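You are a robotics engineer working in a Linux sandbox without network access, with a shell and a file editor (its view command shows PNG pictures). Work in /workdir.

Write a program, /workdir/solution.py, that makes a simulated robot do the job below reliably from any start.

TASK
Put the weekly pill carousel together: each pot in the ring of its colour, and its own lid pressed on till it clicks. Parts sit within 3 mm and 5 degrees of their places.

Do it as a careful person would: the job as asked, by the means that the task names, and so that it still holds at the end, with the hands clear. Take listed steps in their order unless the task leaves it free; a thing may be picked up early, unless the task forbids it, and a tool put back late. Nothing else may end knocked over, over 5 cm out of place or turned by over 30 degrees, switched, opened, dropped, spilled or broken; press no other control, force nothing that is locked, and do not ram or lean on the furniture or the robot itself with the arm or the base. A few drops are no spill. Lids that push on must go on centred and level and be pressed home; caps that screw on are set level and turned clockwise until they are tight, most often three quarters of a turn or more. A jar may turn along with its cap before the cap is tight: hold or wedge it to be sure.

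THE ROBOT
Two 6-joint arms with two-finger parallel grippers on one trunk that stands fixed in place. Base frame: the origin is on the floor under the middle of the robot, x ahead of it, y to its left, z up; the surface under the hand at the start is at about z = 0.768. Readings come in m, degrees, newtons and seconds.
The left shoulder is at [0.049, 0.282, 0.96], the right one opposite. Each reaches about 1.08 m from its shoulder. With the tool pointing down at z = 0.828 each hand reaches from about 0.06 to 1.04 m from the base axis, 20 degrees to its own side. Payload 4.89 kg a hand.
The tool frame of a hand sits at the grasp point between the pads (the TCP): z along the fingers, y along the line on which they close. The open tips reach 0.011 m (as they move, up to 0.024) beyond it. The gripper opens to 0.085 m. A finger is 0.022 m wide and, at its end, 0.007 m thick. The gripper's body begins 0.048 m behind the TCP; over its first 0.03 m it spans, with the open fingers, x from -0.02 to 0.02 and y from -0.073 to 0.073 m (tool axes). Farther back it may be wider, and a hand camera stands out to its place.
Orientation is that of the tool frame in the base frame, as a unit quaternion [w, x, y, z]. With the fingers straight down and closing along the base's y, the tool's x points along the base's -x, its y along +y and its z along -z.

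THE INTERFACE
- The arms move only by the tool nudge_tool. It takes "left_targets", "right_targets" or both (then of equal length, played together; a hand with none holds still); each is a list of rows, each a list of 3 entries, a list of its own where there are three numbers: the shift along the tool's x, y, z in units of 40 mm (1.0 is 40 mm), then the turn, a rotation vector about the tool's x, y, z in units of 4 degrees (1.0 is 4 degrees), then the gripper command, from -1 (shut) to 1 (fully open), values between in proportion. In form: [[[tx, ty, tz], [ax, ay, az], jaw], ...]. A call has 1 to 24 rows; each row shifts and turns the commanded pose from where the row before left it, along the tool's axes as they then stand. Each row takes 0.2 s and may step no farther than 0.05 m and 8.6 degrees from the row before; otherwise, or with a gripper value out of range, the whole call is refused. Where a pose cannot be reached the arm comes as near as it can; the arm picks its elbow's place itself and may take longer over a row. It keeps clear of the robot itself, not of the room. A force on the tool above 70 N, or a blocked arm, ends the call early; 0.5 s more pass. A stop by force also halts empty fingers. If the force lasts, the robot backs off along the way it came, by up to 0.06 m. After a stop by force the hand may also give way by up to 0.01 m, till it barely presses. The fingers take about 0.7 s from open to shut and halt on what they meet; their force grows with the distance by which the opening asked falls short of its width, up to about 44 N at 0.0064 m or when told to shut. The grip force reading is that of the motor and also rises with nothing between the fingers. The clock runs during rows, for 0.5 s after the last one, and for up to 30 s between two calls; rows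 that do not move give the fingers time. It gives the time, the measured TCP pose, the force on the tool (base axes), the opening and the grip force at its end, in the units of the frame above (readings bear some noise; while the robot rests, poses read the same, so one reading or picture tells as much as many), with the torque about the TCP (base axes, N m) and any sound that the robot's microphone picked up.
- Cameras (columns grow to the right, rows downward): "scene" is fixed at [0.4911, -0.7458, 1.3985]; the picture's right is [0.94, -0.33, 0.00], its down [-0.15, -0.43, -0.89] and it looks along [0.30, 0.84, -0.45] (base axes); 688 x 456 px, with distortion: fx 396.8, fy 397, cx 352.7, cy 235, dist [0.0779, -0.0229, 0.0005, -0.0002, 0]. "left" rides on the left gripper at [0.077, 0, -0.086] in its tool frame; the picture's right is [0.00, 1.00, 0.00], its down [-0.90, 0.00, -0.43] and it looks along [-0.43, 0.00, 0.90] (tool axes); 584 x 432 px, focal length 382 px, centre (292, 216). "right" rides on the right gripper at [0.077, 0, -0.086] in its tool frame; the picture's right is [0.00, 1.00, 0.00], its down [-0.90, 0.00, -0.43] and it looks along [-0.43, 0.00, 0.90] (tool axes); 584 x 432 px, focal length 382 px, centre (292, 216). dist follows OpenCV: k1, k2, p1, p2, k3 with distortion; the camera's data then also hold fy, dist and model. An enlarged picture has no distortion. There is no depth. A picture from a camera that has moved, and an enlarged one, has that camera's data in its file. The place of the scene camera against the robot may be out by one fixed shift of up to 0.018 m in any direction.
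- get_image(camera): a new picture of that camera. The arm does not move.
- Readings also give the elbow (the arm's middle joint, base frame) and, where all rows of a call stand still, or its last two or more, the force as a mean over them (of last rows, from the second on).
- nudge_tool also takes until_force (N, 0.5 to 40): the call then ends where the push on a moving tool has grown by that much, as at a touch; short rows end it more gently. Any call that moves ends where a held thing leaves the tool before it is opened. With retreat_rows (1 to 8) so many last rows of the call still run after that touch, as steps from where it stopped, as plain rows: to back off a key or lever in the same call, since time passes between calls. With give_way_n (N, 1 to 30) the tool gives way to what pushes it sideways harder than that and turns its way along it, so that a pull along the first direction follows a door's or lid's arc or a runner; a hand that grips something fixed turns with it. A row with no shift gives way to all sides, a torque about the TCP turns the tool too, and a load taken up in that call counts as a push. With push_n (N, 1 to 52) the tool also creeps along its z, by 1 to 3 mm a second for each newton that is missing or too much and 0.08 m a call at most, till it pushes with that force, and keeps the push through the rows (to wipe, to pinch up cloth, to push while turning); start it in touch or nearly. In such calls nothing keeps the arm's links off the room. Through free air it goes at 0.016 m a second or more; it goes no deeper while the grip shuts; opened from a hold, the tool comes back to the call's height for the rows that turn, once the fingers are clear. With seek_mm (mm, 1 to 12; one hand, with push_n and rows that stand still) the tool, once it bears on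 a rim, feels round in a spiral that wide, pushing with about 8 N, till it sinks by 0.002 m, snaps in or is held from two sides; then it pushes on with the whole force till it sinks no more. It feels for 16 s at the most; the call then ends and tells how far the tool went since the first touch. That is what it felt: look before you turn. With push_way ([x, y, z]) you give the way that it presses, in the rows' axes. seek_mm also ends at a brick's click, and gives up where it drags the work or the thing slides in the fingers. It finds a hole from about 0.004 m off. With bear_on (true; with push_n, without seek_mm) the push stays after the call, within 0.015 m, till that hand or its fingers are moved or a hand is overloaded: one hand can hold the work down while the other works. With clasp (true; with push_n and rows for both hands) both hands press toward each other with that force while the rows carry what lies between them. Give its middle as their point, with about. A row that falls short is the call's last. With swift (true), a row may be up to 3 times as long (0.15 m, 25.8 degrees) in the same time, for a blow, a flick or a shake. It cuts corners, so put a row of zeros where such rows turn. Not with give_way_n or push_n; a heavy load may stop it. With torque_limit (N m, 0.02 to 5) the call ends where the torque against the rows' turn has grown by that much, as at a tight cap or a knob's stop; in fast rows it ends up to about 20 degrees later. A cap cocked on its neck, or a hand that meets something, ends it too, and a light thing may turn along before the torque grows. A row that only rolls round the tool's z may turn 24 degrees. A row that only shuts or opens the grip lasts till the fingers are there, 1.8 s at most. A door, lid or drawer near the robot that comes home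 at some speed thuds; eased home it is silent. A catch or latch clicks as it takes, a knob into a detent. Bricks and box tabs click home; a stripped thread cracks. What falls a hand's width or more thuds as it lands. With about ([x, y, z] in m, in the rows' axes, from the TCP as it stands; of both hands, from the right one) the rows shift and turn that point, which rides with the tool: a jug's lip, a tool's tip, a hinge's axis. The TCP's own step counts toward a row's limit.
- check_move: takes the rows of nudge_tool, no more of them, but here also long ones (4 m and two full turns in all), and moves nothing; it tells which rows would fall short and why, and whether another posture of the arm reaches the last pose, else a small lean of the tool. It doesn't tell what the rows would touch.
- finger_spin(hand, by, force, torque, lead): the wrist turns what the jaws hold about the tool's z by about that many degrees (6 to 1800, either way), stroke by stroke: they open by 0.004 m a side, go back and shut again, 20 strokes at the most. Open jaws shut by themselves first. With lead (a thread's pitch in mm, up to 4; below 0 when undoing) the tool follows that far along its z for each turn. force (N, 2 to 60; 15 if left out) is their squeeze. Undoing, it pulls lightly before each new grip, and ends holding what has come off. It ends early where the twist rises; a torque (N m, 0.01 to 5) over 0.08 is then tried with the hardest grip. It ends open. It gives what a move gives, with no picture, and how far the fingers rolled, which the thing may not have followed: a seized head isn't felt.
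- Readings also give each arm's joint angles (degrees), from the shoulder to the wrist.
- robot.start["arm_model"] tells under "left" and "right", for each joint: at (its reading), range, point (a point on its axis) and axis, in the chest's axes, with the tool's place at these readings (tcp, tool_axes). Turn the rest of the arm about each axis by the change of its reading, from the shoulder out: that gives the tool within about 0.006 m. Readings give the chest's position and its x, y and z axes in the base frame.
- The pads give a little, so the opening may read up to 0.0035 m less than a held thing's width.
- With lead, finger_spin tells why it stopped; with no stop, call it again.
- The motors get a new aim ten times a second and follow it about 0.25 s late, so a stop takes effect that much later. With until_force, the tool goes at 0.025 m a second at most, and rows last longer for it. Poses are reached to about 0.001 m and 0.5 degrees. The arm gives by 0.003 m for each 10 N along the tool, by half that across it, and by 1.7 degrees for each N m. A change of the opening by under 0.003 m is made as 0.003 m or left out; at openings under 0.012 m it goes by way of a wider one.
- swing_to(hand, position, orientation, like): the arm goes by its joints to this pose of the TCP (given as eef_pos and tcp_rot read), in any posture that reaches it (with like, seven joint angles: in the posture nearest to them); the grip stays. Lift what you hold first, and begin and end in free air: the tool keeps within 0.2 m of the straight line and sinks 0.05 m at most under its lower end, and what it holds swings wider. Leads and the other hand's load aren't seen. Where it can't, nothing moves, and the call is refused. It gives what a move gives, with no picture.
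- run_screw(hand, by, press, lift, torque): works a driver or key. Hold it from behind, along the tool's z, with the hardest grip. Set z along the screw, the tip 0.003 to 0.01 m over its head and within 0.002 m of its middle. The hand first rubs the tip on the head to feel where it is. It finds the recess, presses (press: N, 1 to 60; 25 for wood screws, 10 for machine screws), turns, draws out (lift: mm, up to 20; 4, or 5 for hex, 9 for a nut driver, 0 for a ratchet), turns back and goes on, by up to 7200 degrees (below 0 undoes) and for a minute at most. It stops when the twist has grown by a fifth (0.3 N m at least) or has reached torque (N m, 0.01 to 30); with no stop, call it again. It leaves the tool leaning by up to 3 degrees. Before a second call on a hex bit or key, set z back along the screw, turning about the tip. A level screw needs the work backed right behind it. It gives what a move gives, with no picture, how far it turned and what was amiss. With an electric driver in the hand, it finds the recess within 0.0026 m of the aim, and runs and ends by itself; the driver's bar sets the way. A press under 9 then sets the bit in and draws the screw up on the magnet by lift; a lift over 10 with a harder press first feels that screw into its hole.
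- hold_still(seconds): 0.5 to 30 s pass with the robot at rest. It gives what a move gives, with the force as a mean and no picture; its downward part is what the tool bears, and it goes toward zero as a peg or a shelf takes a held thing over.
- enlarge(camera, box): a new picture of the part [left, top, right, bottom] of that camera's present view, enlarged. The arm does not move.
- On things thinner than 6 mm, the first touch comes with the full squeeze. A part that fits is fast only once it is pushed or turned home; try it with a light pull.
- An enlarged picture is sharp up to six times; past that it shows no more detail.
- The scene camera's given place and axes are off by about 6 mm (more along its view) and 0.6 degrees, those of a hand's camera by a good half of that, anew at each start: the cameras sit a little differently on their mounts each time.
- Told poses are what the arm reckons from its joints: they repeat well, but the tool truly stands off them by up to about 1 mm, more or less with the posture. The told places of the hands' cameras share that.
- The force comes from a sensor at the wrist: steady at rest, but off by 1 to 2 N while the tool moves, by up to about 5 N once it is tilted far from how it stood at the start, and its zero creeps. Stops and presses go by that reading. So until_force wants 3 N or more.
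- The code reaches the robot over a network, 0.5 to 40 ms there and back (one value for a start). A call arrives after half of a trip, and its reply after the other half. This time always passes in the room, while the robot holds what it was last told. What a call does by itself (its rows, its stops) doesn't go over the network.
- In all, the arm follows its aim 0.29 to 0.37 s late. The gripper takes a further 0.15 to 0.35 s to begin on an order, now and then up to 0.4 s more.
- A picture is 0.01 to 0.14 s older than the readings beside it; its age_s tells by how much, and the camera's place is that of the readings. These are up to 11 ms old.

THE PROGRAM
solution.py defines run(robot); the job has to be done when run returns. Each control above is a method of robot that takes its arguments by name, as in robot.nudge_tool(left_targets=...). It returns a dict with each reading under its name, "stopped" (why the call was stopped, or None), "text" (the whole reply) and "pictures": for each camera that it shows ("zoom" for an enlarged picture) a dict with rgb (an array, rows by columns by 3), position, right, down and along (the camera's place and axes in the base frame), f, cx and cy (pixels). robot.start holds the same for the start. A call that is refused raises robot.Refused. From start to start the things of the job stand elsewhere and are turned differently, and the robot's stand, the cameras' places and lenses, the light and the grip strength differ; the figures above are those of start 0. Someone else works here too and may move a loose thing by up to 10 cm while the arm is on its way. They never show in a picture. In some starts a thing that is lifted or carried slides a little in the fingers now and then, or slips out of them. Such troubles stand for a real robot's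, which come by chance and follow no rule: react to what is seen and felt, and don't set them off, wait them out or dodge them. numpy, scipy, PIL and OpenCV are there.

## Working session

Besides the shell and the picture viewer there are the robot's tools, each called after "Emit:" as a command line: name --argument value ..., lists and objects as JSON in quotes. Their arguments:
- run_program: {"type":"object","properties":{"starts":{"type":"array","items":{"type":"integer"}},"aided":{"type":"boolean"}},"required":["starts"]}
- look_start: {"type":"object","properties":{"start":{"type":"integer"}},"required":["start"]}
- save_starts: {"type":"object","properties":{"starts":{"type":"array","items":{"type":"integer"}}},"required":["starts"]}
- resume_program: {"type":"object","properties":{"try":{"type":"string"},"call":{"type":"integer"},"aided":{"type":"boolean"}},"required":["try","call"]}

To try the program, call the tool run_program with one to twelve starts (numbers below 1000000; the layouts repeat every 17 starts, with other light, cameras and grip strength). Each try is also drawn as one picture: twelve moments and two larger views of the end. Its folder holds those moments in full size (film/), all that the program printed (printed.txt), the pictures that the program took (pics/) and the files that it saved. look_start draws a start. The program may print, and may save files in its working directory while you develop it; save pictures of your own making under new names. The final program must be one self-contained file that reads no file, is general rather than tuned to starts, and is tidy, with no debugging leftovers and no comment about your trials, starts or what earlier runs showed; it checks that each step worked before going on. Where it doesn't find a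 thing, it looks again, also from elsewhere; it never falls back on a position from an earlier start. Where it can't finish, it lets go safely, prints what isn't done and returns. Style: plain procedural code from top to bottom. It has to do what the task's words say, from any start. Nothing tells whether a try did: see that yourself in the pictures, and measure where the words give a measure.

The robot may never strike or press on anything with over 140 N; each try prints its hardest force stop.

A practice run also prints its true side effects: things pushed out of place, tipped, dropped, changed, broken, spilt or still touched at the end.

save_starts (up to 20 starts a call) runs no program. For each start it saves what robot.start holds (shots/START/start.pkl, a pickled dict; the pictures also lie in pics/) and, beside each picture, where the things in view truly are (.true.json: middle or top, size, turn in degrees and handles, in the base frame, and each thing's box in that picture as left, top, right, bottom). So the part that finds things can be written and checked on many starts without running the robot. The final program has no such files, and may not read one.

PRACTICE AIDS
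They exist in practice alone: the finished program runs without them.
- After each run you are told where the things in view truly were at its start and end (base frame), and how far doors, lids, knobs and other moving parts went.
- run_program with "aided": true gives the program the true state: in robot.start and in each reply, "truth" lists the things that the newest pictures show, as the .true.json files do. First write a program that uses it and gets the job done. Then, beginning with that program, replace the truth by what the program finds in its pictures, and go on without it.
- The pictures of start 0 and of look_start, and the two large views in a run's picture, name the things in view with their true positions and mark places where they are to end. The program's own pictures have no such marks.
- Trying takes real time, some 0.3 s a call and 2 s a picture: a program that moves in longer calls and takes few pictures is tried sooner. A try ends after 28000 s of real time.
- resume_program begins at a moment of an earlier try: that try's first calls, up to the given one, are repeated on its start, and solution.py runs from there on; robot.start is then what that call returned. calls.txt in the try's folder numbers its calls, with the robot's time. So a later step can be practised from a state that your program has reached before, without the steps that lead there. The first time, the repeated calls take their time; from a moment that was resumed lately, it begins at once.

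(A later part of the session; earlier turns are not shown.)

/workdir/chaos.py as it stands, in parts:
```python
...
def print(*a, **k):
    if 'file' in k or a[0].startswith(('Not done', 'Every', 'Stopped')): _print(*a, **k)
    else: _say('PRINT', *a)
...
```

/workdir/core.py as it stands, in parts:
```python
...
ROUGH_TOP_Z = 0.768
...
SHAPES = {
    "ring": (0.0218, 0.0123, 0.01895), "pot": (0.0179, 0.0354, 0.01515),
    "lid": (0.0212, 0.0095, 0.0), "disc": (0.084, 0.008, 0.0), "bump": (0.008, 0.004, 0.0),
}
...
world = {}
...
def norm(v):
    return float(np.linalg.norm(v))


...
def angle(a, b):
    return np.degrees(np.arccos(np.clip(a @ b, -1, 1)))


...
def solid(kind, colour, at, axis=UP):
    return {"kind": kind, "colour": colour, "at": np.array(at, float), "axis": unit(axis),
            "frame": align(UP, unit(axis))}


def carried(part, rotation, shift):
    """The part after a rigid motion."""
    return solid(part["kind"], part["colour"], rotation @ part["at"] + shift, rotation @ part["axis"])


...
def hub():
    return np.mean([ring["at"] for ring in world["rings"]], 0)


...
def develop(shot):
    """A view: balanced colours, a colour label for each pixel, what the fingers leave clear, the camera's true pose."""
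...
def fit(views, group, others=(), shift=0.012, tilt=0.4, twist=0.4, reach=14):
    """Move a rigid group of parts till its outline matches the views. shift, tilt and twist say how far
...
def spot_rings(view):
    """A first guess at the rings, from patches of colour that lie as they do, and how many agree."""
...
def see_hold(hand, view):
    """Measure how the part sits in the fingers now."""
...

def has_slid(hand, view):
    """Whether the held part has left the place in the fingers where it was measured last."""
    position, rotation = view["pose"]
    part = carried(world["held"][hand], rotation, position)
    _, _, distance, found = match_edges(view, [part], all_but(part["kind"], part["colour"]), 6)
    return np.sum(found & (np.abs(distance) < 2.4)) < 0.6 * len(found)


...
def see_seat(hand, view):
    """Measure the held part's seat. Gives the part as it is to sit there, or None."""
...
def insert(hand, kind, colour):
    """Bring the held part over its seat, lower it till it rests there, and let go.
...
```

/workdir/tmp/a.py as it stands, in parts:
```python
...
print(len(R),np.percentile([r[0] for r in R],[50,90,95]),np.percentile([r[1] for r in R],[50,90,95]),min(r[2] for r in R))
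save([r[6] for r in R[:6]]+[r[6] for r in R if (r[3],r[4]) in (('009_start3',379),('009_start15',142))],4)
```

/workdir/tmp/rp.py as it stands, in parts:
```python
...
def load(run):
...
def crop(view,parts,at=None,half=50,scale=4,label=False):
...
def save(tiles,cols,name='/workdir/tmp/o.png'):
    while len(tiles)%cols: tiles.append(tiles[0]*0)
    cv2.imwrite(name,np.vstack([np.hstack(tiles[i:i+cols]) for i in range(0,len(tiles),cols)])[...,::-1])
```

```bash
cd /workdir && cat > tmp/seats.py <<'E'
import re,glob,numpy as np
np.set_printoptions(precision=2,suppress=True)
D={'pot':[],'lid':[]};H={'pot':[],'lid':[]}
for f in sorted(glob.glob('runs/009_*/dbg.txt')+glob.glob('runs/01[01]_*/dbg.txt')):
    L=open(f).read().split('\n');S=[];plan=None;hs=[]
    for l in L:
        if ' plan ' in l and '->' in l:
            m=re.search(r'-> \(\w+,<\w+ (\w+) \[([^\]]*)\] ax\[([^\]]*)\]',l);plan=np.r_[np.array(m[2].split(),float),np.array(m[3].split(),float)];S=[];hs=[]
        m=re.search(r'see_seat.*-> <\w+ (\w+) \[([^\]]*)\]',l)
        if m: S.append(np.array(m[2].split(),float));k=m[1]
        m=re.search(r'see_hold <\w+ (\w+) \[([^\]]*)\] ax\[([^\]]*)\]',l)
        if m: hs.append(np.r_[np.array(m[2].split(),float),np.array(m[3].split(),float)])
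        if ' insert ' in l and '-> None' in l and len(S)>=2:
            D[k].append(S[-1]-S[-2]);H[k].append(hs[0]-plan)
for k in D:
    d=np.array(D[k]);n=np.hypot(d[:,0],d[:,1]);print(k,len(d),np.percentile(n,[50,90,99,100]))
    h=np.abs(np.array(H[k]));print(np.percentile(h,[50,90,97,100],axis=0))
E
python3 tmp/seats.py; cat tmp/rp.py; grep -n "blue" runs/011_start20/dbg.txt | grep lid | head -8 | cut -c1-250; tail -5 runs/011_start20/printed.txt runs/011_start29/printed.txt
```

```text
pot 179 [0.41 0.71 1.22 1.61]
[[0.5  0.2  0.6  0.2  0.2  0.  ]
 [1.2  0.4  1.52 0.6  0.5  0.1 ]
 [1.73 0.5  2.07 1.17 0.77 0.37]
 [1.9  0.6  2.5  3.6  1.6  0.9 ]]
lid 177 [0.41 0.71 1.1  1.24]
[[0.5  0.2  0.5  1.3  0.4  0.1 ]
 [1.1  0.4  1.04 2.2  1.   0.4 ]
 [1.47 0.4  1.4  2.67 1.37 0.6 ]
 [2.4  0.5  3.6  3.8  1.9  1.1 ]]
"""replay helper: load a run; gives views by call index"""
import sys,pickle,re,numpy as np,cv2
sys.path.insert(0,'/workdir')
import core as C
from core import *
np.set_printoptions(precision=1,suppress=True,linewidth=200)
def load(run):
    start,rec=pickle.load(open(f'/workdir/runs/{run}/rec.pkl','rb'))
    world.clear()
    world.update({"start":start,"reading":start,"top":ROUGH_TOP_Z,"mount":{},"gains":{},"loose":{},"home":[],"rings":[]})
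    shots={}; last=start
    for i,(n,k,r) in enumerate(rec):
        if n=='get_image':
            h=k['camera']; world['reading']=last
            shots[i+1]={"hand":h,"picture":r['pictures'][h],"pose":measured(h),"width":opening(h)}
        else: last=r
    for h in SIDE:
        world['gains'][h]=white_balance([s for s in shots.values() if s['hand']==h][:4])
    for l in open(f'/workdir/runs/{run}/dbg.txt'):
        if 'mount_error' in l:
            i=int(l[1:l.index(']')]); m=np.array([float(x) for x in l.split('-> ([')[1].split(']')[0].split()])/1e3
            world['mount'][shots[i]['hand']]=m
    return shots,rec
def crop(view,parts,at=None,half=50,scale=4,label=False):
    c=project(view,parts[0]['at'] if at is None else at)
    img=(np.clip(view['rgb'],0,1)*255).astype('u1')
    if label:
        pal=np.zeros((256,3),'u1'); pal[:7]=[(255,0,0),(255,140,0),(255,255,0),(0,200,0),(0,0,255),(140,0,255),(255,130,200)]
        img=pal[view['label']]
    M=np.array([[scale,0,(half-c[0])*scale],[0,scale,(half-c[1])*scale]],'f4')
    out=cv2.warpAffine(img,M,(int(2*half*scale),)*2,flags=cv2.INTER_NEAREST if label else cv2.INTER_CUBIC)
    for p in parts:
        for q in project(view,outline(p,view['eye'])[0]):
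            cv2.circle(out,tuple(int(x) for x in np.round(M@np.r_[q,1])),1,(255,255,255),-1)
    return out
def save(tiles,cols,name='/workdir/tmp/o.png'):
    while len(tiles)%cols: tiles.append(tiles[0]*0)
    cv2.imwrite(name,np.vstack([np.hstack(tiles[i:i+cols]) for i in range(0,len(tiles),cols)])[...,::-1])
245:[382] inspect (lid,blue,[ 713.  -216.2  767. ]) -> <blue lid [ 713.8 -216.4  765.8] ax[ 2.1 -0.2 57.3]> 
246:[382] locate (lid,blue) -> <blue lid [ 713.8 -216.4  765.8] ax[ 2.1 -0.2 57.3]> 
247:[382] plan (<blue lid [ 713.8 -216.4  765.8] ax[ 2.1 -0.2 57.3]>) -> (right,<blue lid [ 0.   0.  18.5] ax[  0.    0.  -57.3]>,<blue lid [674.9  80.7 803.8] ax[-0.3  0.1 57.3]>,True) 
251:[391] DROP lid blue [-26.4  53.5  91.3]
252:[391] insert (right,lid,blue) RAISED Trouble('practice drop')
253:[391] PRINT blue lid: practice drop
255:[402] inspect (lid,blue,[700.4 108.3 775.4]) -> <blue lid [749.6  31.2 790.6] ax[-18.4  54.   -4.9]> 
256:[409] inspect (lid,blue,[749.6  31.2 790.6]) -> <blue lid [749.3  33.2 791.2] ax[-21.4  53.1  -1.2]> tail: option used in invalid context -- 5
```

```bash
cd /workdir && cat > tmp/entry.py <<'E'
import sys; sys.path.insert(0,'tmp')
from rp import *
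tiles=[];res={'pot':[],'lid':[]}
for run in ('009_start10','009_start11','009_start14','009_start2','009_start3','009_start7'):
    shots,rec=load(run)
    L=open(f'runs/{run}/dbg.txt').read().split('\n')
    idx=sorted(shots);v=develop(shots[idx[8]]);world['top']=ROUGH_TOP_Z
    rings,_=spot_rings(v);rings,m=fit([develop(shots[i]) for i in idx[8:15]],rings,shift=.02,tilt=.05,reach=20);world['rings']=rings;world['top']=hub()[2]-.0202
    world['held']={}
    for l in L:
        if ' plan ' in l and '->' in l:
            m=re.search(r'-> \((\w+),<(\w+) (\w+) \[([^\]]*)\] ax\[([^\]]*)\]',l);h=m[1];nom=solid(m[3],m[2],np.array(m[4].split(),float)/1e3,np.array(m[5].split(),float))
        if ' see_hold ' in l:
            v=develop(shots[int(l[1:l.index(']')])]);world['held'][h]=nom;see_hold(h,v);h1=world['held'][h];s1=see_seat(h,v)
        if ' has_slid ' in l:
            v=develop(shots[int(l[1:l.index(']')])]);world['held'][h]=nom
            try: see_hold(h,v)
            except Trouble: print('fail',run,nom['colour'],nom['kind']);continue
            h2=world['held'][h];s2=see_seat(h,v)
            foot=lambda p:p['at']-p['axis']*SHAPES[p['kind']][1]/2
            res[nom['kind']].append(np.r_[v['pose'][1]@(foot(h2)-foot(h1))*1e3,angle(h1['axis'],h2['axis'])])
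            if run=='009_start10': tiles.append(crop(v,[carried(h2,v['pose'][1],v['pose'][0])],half=110,scale=1.4))
        m=re.search(r'assemble \((\w+),(\w+)\)',l)
        if m: world['home'].append((m[1],m[2]))
for k in res:
    a=np.array(res[k]);print(k,len(a),'mean',a.mean(0),'sd',a.std(0),'max',np.abs(a).max(0))
save(tiles[:5]+tiles[7:12],5)
E
python3 tmp/entry.py
```

```text
/workdir/tmp/entry.py:26: RuntimeWarning: Mean of empty slice.
  a=np.array(res[k]);print(k,len(a),'mean',a.mean(0),'sd',a.std(0),'max',np.abs(a).max(0))
numpy/_core/_methods.py:144: RuntimeWarning: invalid value encountered in scalar divide
  ret = ret.dtype.type(ret / rcount)
numpy/_core/_methods.py:222: RuntimeWarning: Degrees of freedom <= 0 for slice
  ret = _var(a, axis=axis, dtype=dtype, out=out, ddof=ddof,
numpy/_core/_methods.py:180: RuntimeWarning: invalid value encountered in divide
  arrmean = um.true_divide(arrmean, div, out=arrmean,
numpy/_core/_methods.py:214: RuntimeWarning: invalid value encountered in scalar divide
  ret = ret.dtype.type(ret / rcount)
Traceback (most recent call last):
  File "/workdir/tmp/entry.py", line 26, in <module>
    a=np.array(res[k]);print(k,len(a),'mean',a.mean(0),'sd',a.std(0),'max',np.abs(a).max(0))
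                                                                           ~~~~~~~~~~~~~^^^
ValueError: zero-size array to reduction operation maximum which has no identity
```

View /workdir/tmp/o.png

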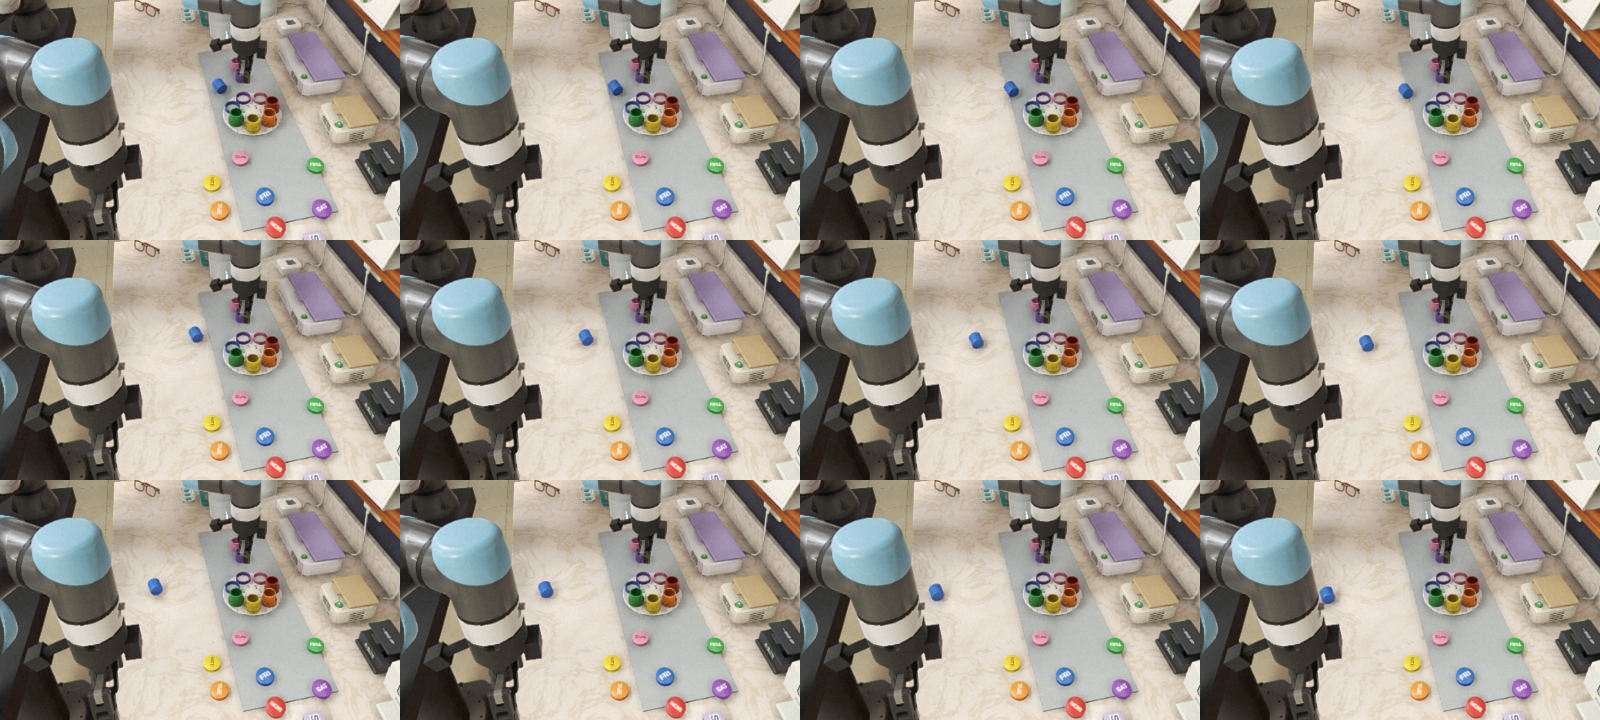

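```bash
cd /workdir && sed -i "s/if ' has_slid ' in l:/if ' see_seat ' in l and l[:6]!=last:/; s/if ' see_hold ' in l:/if ' see_hold ' in l:\n            last=l[:6]/" tmp/entry.py && python3 tmp/entry.py
```

```text
/workdir/tmp/entry.py:27: RuntimeWarning: Mean of empty slice.
  a=np.array(res[k]);print(k,len(a),'mean',a.mean(0),'sd',a.std(0),'max',np.abs(a).max(0))
numpy/_core/_methods.py:144: RuntimeWarning: invalid value encountered in scalar divide
  ret = ret.dtype.type(ret / rcount)
numpy/_core/_methods.py:222: RuntimeWarning: Degrees of freedom <= 0 for slice
  ret = _var(a, axis=axis, dtype=dtype, out=out, ddof=ddof,
numpy/_core/_methods.py:180: RuntimeWarning: invalid value encountered in divide
  arrmean = um.true_divide(arrmean, div, out=arrmean,
numpy/_core/_methods.py:214: RuntimeWarning: invalid value encountered in scalar divide
  ret = ret.dtype.type(ret / rcount)
Traceback (most recent call last):
  File "/workdir/tmp/entry.py", line 27, in <module>
    a=np.array(res[k]);print(k,len(a),'mean',a.mean(0),'sd',a.std(0),'max',np.abs(a).max(0))
                                                                           ~~~~~~~~~~~~~^^^
ValueError: zero-size array to reduction operation maximum which has no identity
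```

View /workdir/tmp/o.png

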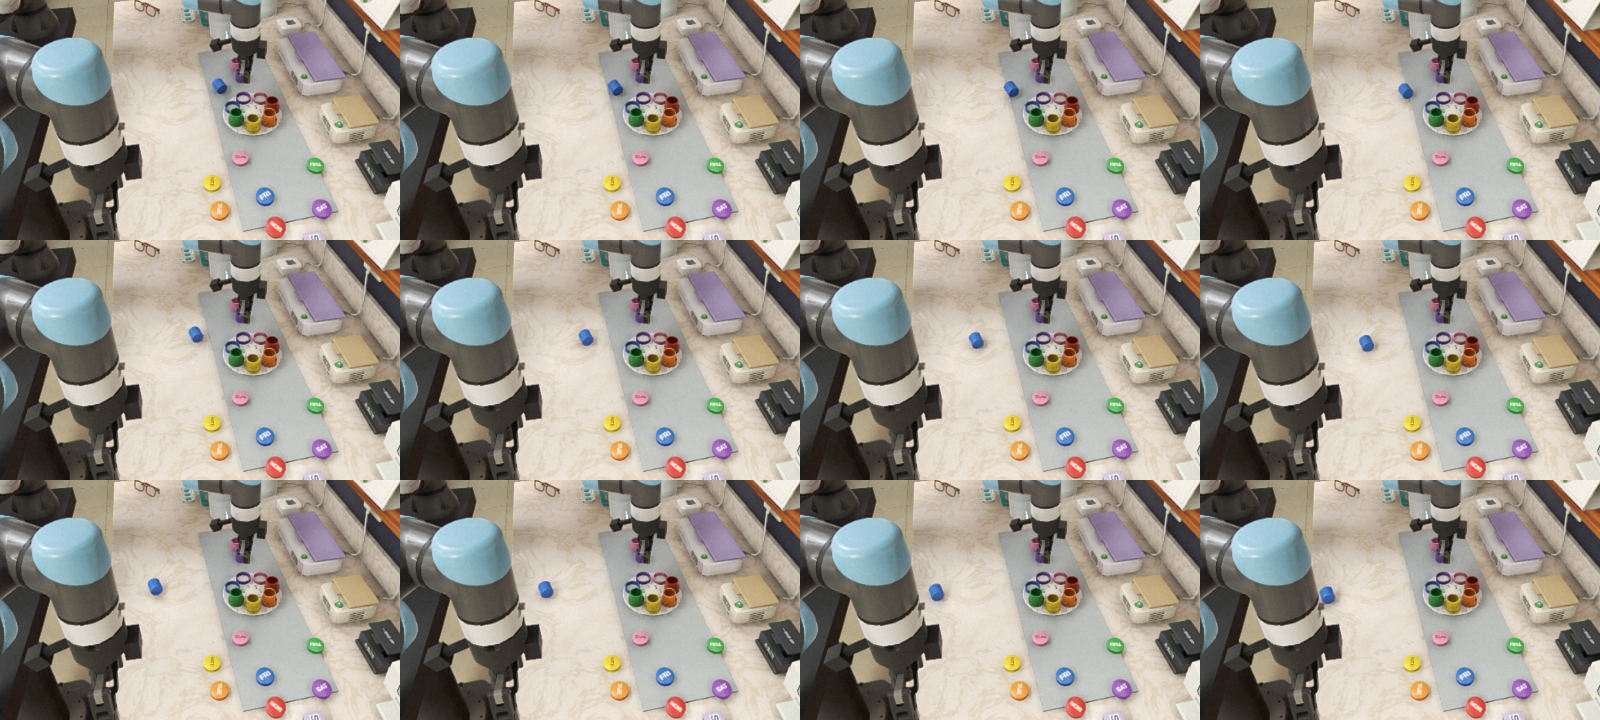

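```bash
cd /workdir && sed -n 6,16p runs/009_start10/dbg.txt | cut -c1-90; grep -c has_slid runs/01[01]*/dbg.txt | head -20 | tr '\n' ' '
sed -i "s/for run in (.*/for run in ('011_start24','011_start34','011_start35','010_start17','010_start33','010_start30'):/; s/run=='009_start10'/run=='011_start34'/" tmp/entry.py && python3 tmp/entry.py 2>&1 | tail -8
```

```text
[55] feel_to (left,yaw-2lean0,0.004) -> False off[-0.1  0.5 -0.1]
[56] feel_to (left,yaw-2lean0,0.002) -> False off[-0.1  0.9 -0.1]
[57] take (left,<red pot [ 0.   0.  26.1] ax[  0.    0.  -57.3]>,<red pot [668.7 249.9 797
[61] recover () -> None 
[65] inspect (pot,red,[669.4 250.3 791.5]) -> <red pot [664.3 196.3 796.8] ax[-0.2 -0.1 57
[69] inspect (pot,red,[664.3 196.3 796.8]) -> <red pot [664.2 196.  796.7] ax[-0.2  0.1 57
[69] locate (pot,red) -> <red pot [664.2 196.  796.7] ax[-0.2  0.1 57.3]> 
[69] plan (<red pot [664.2 196.  796.7] ax[-0.2  0.1 57.3]>) -> (left,<red pot [ 0.   0.  
[73] feel_to (left,yaw1lean0,0.004) -> False off[ 0.3 -0.4 -0.2]
[74] feel_to (left,yaw1lean0,0.002) -> False off[ 0.5 -0.1  0. ]
[76] take (left) -> None AT [664.9 195.8 795.3] w0.0359 t113.9
runs/010_start17/dbg.txt:14 runs/010_start18/dbg.txt:14 runs/010_start19/dbg.txt:14 runs/010_start21/dbg.txt:14 runs/010_start25/dbg.txt:14 runs/010_start30/dbg.txt:14 runs/010_start32/dbg.txt:15 runs/010_start33/dbg.txt:15 runs/011_start20/dbg.txt:13 runs/011_start22/dbg.txt:13 runs/011_start24/dbg.txt:17 runs/011_start25/dbg.txt:14 runs/011_start29/dbg.txt:16 runs/011_start34/dbg.txt:14 runs/011_start35/dbg.txt:14 runs/011_start50/dbg.txt:13 pot 43 mean [-0.9  0.   0.5  0.7] sd [0.5 0.5 0.3 0.3] max [1.9 1.2 1.1 1.3]
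lid 47 mean [ 0.   0.1 -0.1  1.6] sd [1.  0.5 0.9 1.4] max [3.7 1.7 2.5 4.8]
```

View /workdir/tmp/o.png

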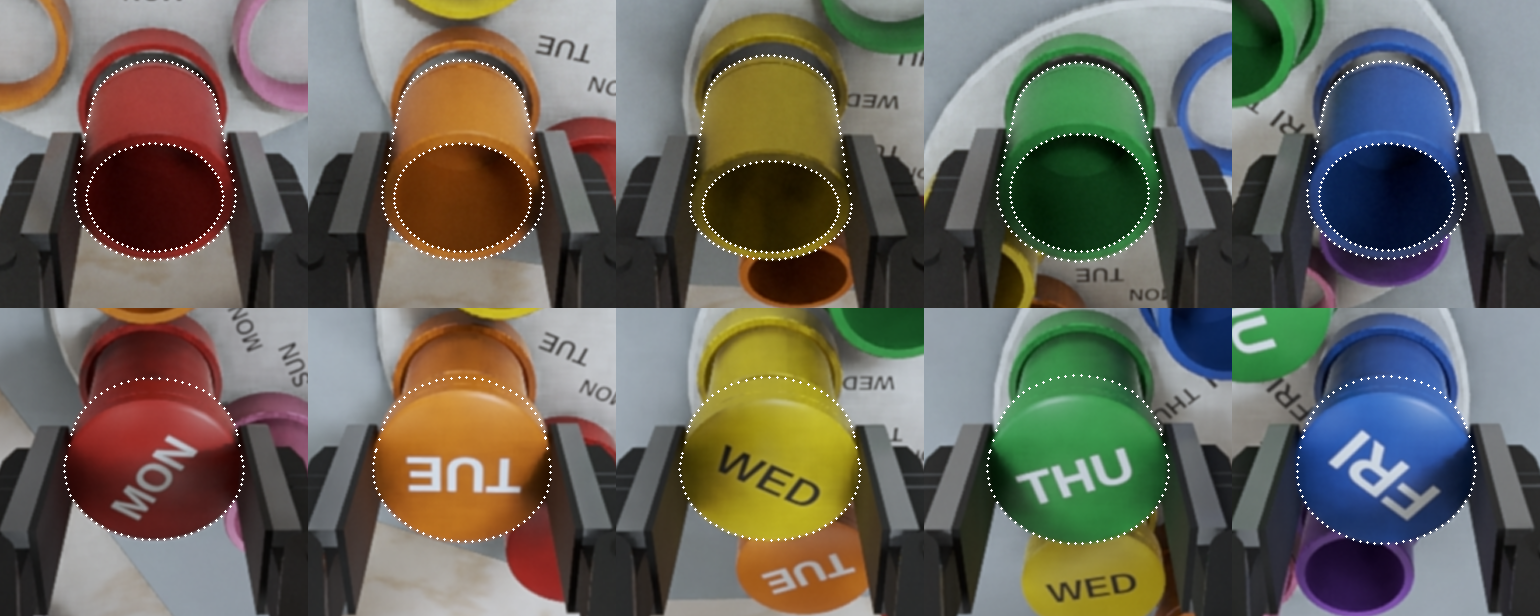

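```bash
cd /workdir && cat > tmp/moved.py <<'E'
import re,glob,numpy as np
for f in sorted(glob.glob('runs/00[89]_*/dbg.txt')+glob.glob('runs/01[01]_*/dbg.txt')):
    L=open(f).read().split('\n');out=[];touched=set();goal=None
    n=sum('mount_error' in l for l in L)
    if n>2: out.append(f'calib x{n}')
    for l in L:
        m=re.search(r'^\[(\d+)\] inspect \((\w+),(\w+),\[([^\]]*)\]\) -> <\w+ \w+ \[([^\]]*)\]',l)
        if m and (m[2],m[3]) not in touched:
            d=np.array(m[5].split(),float)-np.array(m[4].split(),float)
            if np.hypot(*d[:2])>15: out.append(f'{m[1]}:{m[3]} {m[2]} {np.hypot(*d[:2]):.0f}')
        m=re.search(r'(?:insert \(\w+,|DROP )(\w+)[, ](\w+)',l)
        if m: touched.add((m[1],m[2]))
        m=re.search(r' plan .*,<\w+ \w+ \[([^\]]*)\] ax[^<]*>,True',l)
        if m: goal=np.array(m[1].split(),float)
        m=re.search(r'^\[(\d+)\] see_seat.*-> <(\w+ \w+) \[([^\]]*)\]',l)
        if m:
            s=np.array(m[3].split(),float)
            if np.linalg.norm(s-goal)>4: out.append(f'{m[1]}:BASE({m[2]}) {np.linalg.norm(s-goal):.0f}')
            goal=s
    print(f[5:-8],' | '.join(out))
E
python3 tmp/moved.py
```

```text
008_start1 
008_start12 261:yellow lid 16
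008_start13 480:purple lid 98
008_start16 
008_start5 302:green lid 17
008_start8 
009_start0 368:red lid 85
009_start10 65:red pot 54
009_start11 240:orange lid 67
009_start14 
009_start15 60:red pot 57
009_start2 calib x3
009_start3 
009_start4 338:blue lid 76
009_start7 
009_start9 
010_start17 
010_start18 
010_start19 
010_start21 
010_start25 60:red pot 97
010_start30 128:green pot 77
010_start32 
010_start33 
011_start20 233:red lid 100
011_start22 
011_start24 
011_start25 174:yellow pot 83
011_start29 
011_start34 
011_start35 440:green lid 69
011_start50 
```

```bash
cd /workdir && awk '/DROP lid purple/{f=1} f' runs/011_start29/dbg.txt | grep -v "inspect\|recover\|PRINT" | head -34 | cut -c1-230; echo ......; awk '/DROP lid blue/{f=1} f' runs/011_start20/dbg.txt | grep -v "inspect\|recover\|PRINT\|locate" | head -24 | cut -c1-230
```

```text
[535] DROP lid purple [11.  54.5 95.6]
[535] insert (right,lid,purple) RAISED Trouble('practice drop')
[548] locate (lid,purple) -> <purple lid [854.3 -19.4 777.6] ax[ -2.5  -1.1 -57.2]> 
[548] plan (<purple lid [854.3 -19.4 777.6] ax[ -2.5  -1.1 -57.2]>) -> (right,<purple lid [ 0.5  0.  20.3] ax[10.  -0.  56.4]>,<purple lid [690.8  80.  762.1] ax[ -0.   -0.  -57.3]>,False) 
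[553] feel_to (right,yaw30lean8,0.004) -> True off[ 0.2 -1.2 10.3]
[553] take (right,<purple lid [ 0.5  0.  20.3] ax[10.  -0.  56.4]>,<purple lid [854.3 -19.4 777.6] ax[ -2.5  -1.1 -57.2]>) RAISED Trouble('a finger met something on the way down')
[559] locate (lid,purple) -> <purple lid [854.3 -19.5 777.6] ax[ -1.3  -0.6 -57.3]> 
[559] plan (<purple lid [854.3 -19.5 777.6] ax[ -1.3  -0.6 -57.3]>) -> (left,<purple lid [ 0.5  0.  20.3] ax[10.  -0.  56.4]>,<purple lid [690.7  80.  762.1] ax[ -0.   -0.  -57.3]>,False) 
[563] feel_to (left,yaw54lean8,0.004) -> True off[-0.4  0.1 12.6]
[563] take (left,<purple lid [ 0.5  0.  20.3] ax[10.  -0.  56.4]>,<purple lid [854.3 -19.5 777.6] ax[ -1.3  -0.6 -57.3]>) RAISED Trouble('a finger met something on the way down')
[568] locate (lid,purple) -> <purple lid [854.5 -19.4 777.1] ax[ -2.   -0.1 -57.3]> 
[568] plan (<purple lid [854.5 -19.4 777.1] ax[ -2.   -0.1 -57.3]>) -> (right,<purple lid [ 0.   0.  18.5] ax[-0.  -0.  57.3]>,<purple lid [690.4  80.  762.1] ax[ -0.   -0.  -57.3]>,False) 
[573] feel_to (right,yaw11lean1,0.004) -> True off[-0.3  0.4 17.4]
[573] take (right,<purple lid [ 0.   0.  18.5] ax[-0.  -0.  57.3]>,<purple lid [854.5 -19.4 777.1] ax[ -2.   -0.1 -57.3]>) RAISED Trouble('a finger met something on the way down')
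[579] locate (lid,purple) -> <purple lid [854.7 -19.1 777.3] ax[ -2.4   0.1 -57.2]> 
[579] plan (<purple lid [854.7 -19.1 777.3] ax[ -2.4   0.1 -57.2]>) -> (right,<purple lid [ 0.5  0.  20.3] ax[10.  -0.  56.4]>,<purple lid [690.6  80.  762.1] ax[ -0.   -0.  -57.3]>,False) 
[584] feel_to (right,yaw31lean8,0.004) -> True off[ 0.6 -0.5 10.1]
[584] take (right,<purple lid [ 0.5  0.  20.3] ax[10.  -0.  56.4]>,<purple lid [854.7 -19.1 777.3] ax[ -2.4   0.1 -57.2]>) RAISED Trouble('a finger met something on the way down')
[590] locate (lid,purple) -> <purple lid [853.9 -19.4 778.3] ax[ -2.    0.3 -57.3]> 
[590] plan (<purple lid [853.9 -19.4 778.3] ax[ -2.    0.3 -57.3]>) -> (right,<purple lid [ 0.5  0.  20.3] ax[10.  -0.  56.4]>,<purple lid [690.5  80.  762.1] ax[ -0.   -0.  -57.3]>,False) 
[595] feel_to (right,yaw80lean9,0.004) -> True off[ 0.2  0.2 15.3]
[595] take (right,<purple lid [ 0.5  0.  20.3] ax[10.  -0.  56.4]>,<purple lid [853.9 -19.4 778.3] ax[ -2.    0.3 -57.3]>) RAISED Trouble('a finger met something on the way down')
[601] locate (lid,purple) -> <purple lid [855.8 -18.8 776.7] ax[ -1.5  -0.8 -57.3]> 
[601] plan (<purple lid [855.8 -18.8 776.7] ax[ -1.5  -0.8 -57.3]>) -> (right,<purple lid [ 0.   0.  18.5] ax[-0.  -0.  57.3]>,<purple lid [691.7  80.  762.1] ax[ -0.   -0.  -57.3]>,False) 
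[606] feel_to (right,yaw52lean3,0.004) -> True off[-0.5  0.  17.3]
[606] take (right,<purple lid [ 0.   0.  18.5] ax[-0.  -0.  57.3]>,<purple lid [855.8 -18.8 776.7] ax[ -1.5  -0.8 -57.3]>) RAISED Trouble('a finger met something on the way down')
[612] locate (lid,purple) -> <purple lid [855.7 -18.8 777.1] ax[ -2.6  -0.4 -57.2]> 
[612] plan (<purple lid [855.7 -18.8 777.1] ax[ -2.6  -0.4 -57.2]>) -> (left,<purple lid [ 0.   0.  19.4] ax[ 5.  -0.  57.1]>,<purple lid [691.6  80.  762.1] ax[ -0.   -0.  -57.3]>,False) 
[616] feel_to (left,yaw-11lean3,0.004) -> True off[-0.6 -0.8 19.5]
[616] take (left,<purple lid [ 0.   0.  19.4] ax[ 5.  -0.  57.1]>,<purple lid [855.7 -18.8 777.1] ax[ -2.6  -0.4 -57.2]>) RAISED Trouble('a finger met something on the way down')
[621] locate (lid,purple) -> <purple lid [855.8 -18.6 777. ] ax[ -0.4  -0.5 -57.3]> 
[621] plan (<purple lid [855.8 -18.6 777. ] ax[ -0.4  -0.5 -57.3]>) -> (left,<purple lid [ 0.5  0.  20.3] ax[10.  -0.  56.4]>,<purple lid [691.8  80.  762.1] ax[ -0.   -0.  -57.3]>,False) 
[625] feel_to (left,yaw-94lean11,0.004) -> True off[ 0.5  0.3 15.6]
[625] take (left,<purple lid [ 0.5  0.  20.3] ax[10.  -0.  56.4]>,<purple lid [855.8 -18.6 777. ] ax[ -0.4  -0.5 -57.3]>) RAISED Trouble('a finger met something on the way down')
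......
[391] DROP lid blue [-26.4  53.5  91.3]
[391] insert (right,lid,blue) RAISED Trouble('practice drop')
[409] plan (<blue lid [749.3  33.2 791.2] ax[-21.4  53.1  -1.2]>) -> (right,<blue lid [ 7.   0.  21.1] ax[-43.9   0.  -36.8]>,<blue lid [566.7 -60.  760.2] ax[ 0.   0.  57.3]>,False) 
[414] feel_to (right,yaw106lean44,0.004) -> True off[0.3 0.8 7.3]
[414] take (right,<blue lid [ 7.   0.  21.1] ax[-43.9   0.  -36.8]>,<blue lid [749.3  33.2 791.2] ax[-21.4  53.1  -1.2]>) RAISED Trouble('a finger met something on the way down')
[421] plan (<blue lid [749.3  33.  791.2] ax[-21.6  53.   -1.6]>) -> (right,<blue lid [ 7.   0.  21.1] ax[-43.9   0.  -36.8]>,<blue lid [566.7 -60.  760.2] ax[ 0.   0.  57.3]>,False) 
[426] feel_to (right,yaw107lean44,0.004) -> True off[0.1 0.6 7.7]
[426] take (right,<blue lid [ 7.   0.  21.1] ax[-43.9   0.  -36.8]>,<blue lid [749.3  33.  791.2] ax[-21.6  53.   -1.6]>) RAISED Trouble('a finger met something on the way down')
[433] plan (<blue lid [749.2  33.  791. ] ax[-21.5  53.1  -1.6]>) -> (right,<blue lid [-7.   0.  21.1] ax[ 43.9   0.  -36.8]>,<blue lid [566.7 -60.  760.2] ax[ 0.   0.  57.3]>,False) 
[437] feel_to (right,yaw-72lean43,0.004) -> True off[-0.  -0.3  8.8]
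[437] take (right,<blue lid [-7.   0.  21.1] ax[ 43.9   0.  -36.8]>,<blue lid [749.2  33.  791. ] ax[-21.5  53.1  -1.6]>) RAISED Trouble('a finger met something on the way down')
[444] plan (<blue lid [749.5  33.3 791. ] ax[-21.8  53.   -1.3]>) -> (right,<blue lid [-7.   0.  21.1] ax[ 43.9   0.  -36.8]>,<blue lid [566.7 -60.  760.2] ax[ 0.   0.  57.3]>,False) 
[448] feel_to (right,yaw-72lean43,0.004) -> True off[0.1 0.5 8.5]
[448] take (right,<blue lid [-7.   0.  21.1] ax[ 43.9   0.  -36.8]>,<blue lid [749.5  33.3 791. ] ax[-21.8  53.   -1.3]>) RAISED Trouble('a finger met something on the way down')
[455] plan (<blue lid [749.4  33.2 790.8] ax[-21.9  52.9  -1.3]>) -> (right,<blue lid [ 0.   0.  16.3] ax[57.3 -0.   0. ]>,<blue lid [566.5 -60.  776.6] ax[ 0.  57.3  0. ]>,False) 
[459] feel_to (right,yaw-68lean4,0.004) -> True off[ 0.1 -0.3  8.8]
[459] take (right,<blue lid [ 0.   0.  16.3] ax[57.3 -0.   0. ]>,<blue lid [749.4  33.2 790.8] ax[-21.9  52.9  -1.3]>) RAISED Trouble('a finger met something on the way down')
[466] plan (<blue lid [749.6  33.1 790.6] ax[-21.8  53.   -1.6]>) -> (right,<blue lid [-7.   0.  21.1] ax[ 43.9   0.  -36.8]>,<blue lid [566.6 -60.  760.2] ax[ 0.   0.  57.3]>,False) 
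[470] feel_to (right,yaw-72lean43,0.004) -> True off[-0.4  0.2  8.5]
[470] take (right,<blue lid [-7.   0.  21.1] ax[ 43.9   0.  -36.8]>,<blue lid [749.6  33.1 790.6] ax[-21.8  53.   -1.6]>) RAISED Trouble('a finger met something on the way down')
[477] plan (<blue lid [749.5  33.  791.1] ax[-21.6  53.1  -1.3]>) -> (right,<blue lid [ 0.   0.  16.3] ax[57.3 -0.   0. ]>,<blue lid [566.9 -60.  776.6] ax[ 0.  57.3  0. ]>,False) 
[481] feel_to (right,yaw-67lean3,0.004) -> True off[0.3 0.  8.4]
[481] take (right,<blue lid [ 0.   0.  16.3] ax[57.3 -0.   0. ]>,<blue lid [749.5  33.  791.1] ax[-21.6  53.1  -1.3]>) RAISED Trouble('a finger met something on the way down')
[488] plan (<blue lid [749.4  33.  790.9] ax[-21.9  52.9  -1.5]>) -> (right,<blue lid [-7.   0.  21.1] ax[ 43.9   0.  -36.8]>,<blue lid [566.6 -60.  760.2] ax[ 0.   0.  57.3]>,False) 
```

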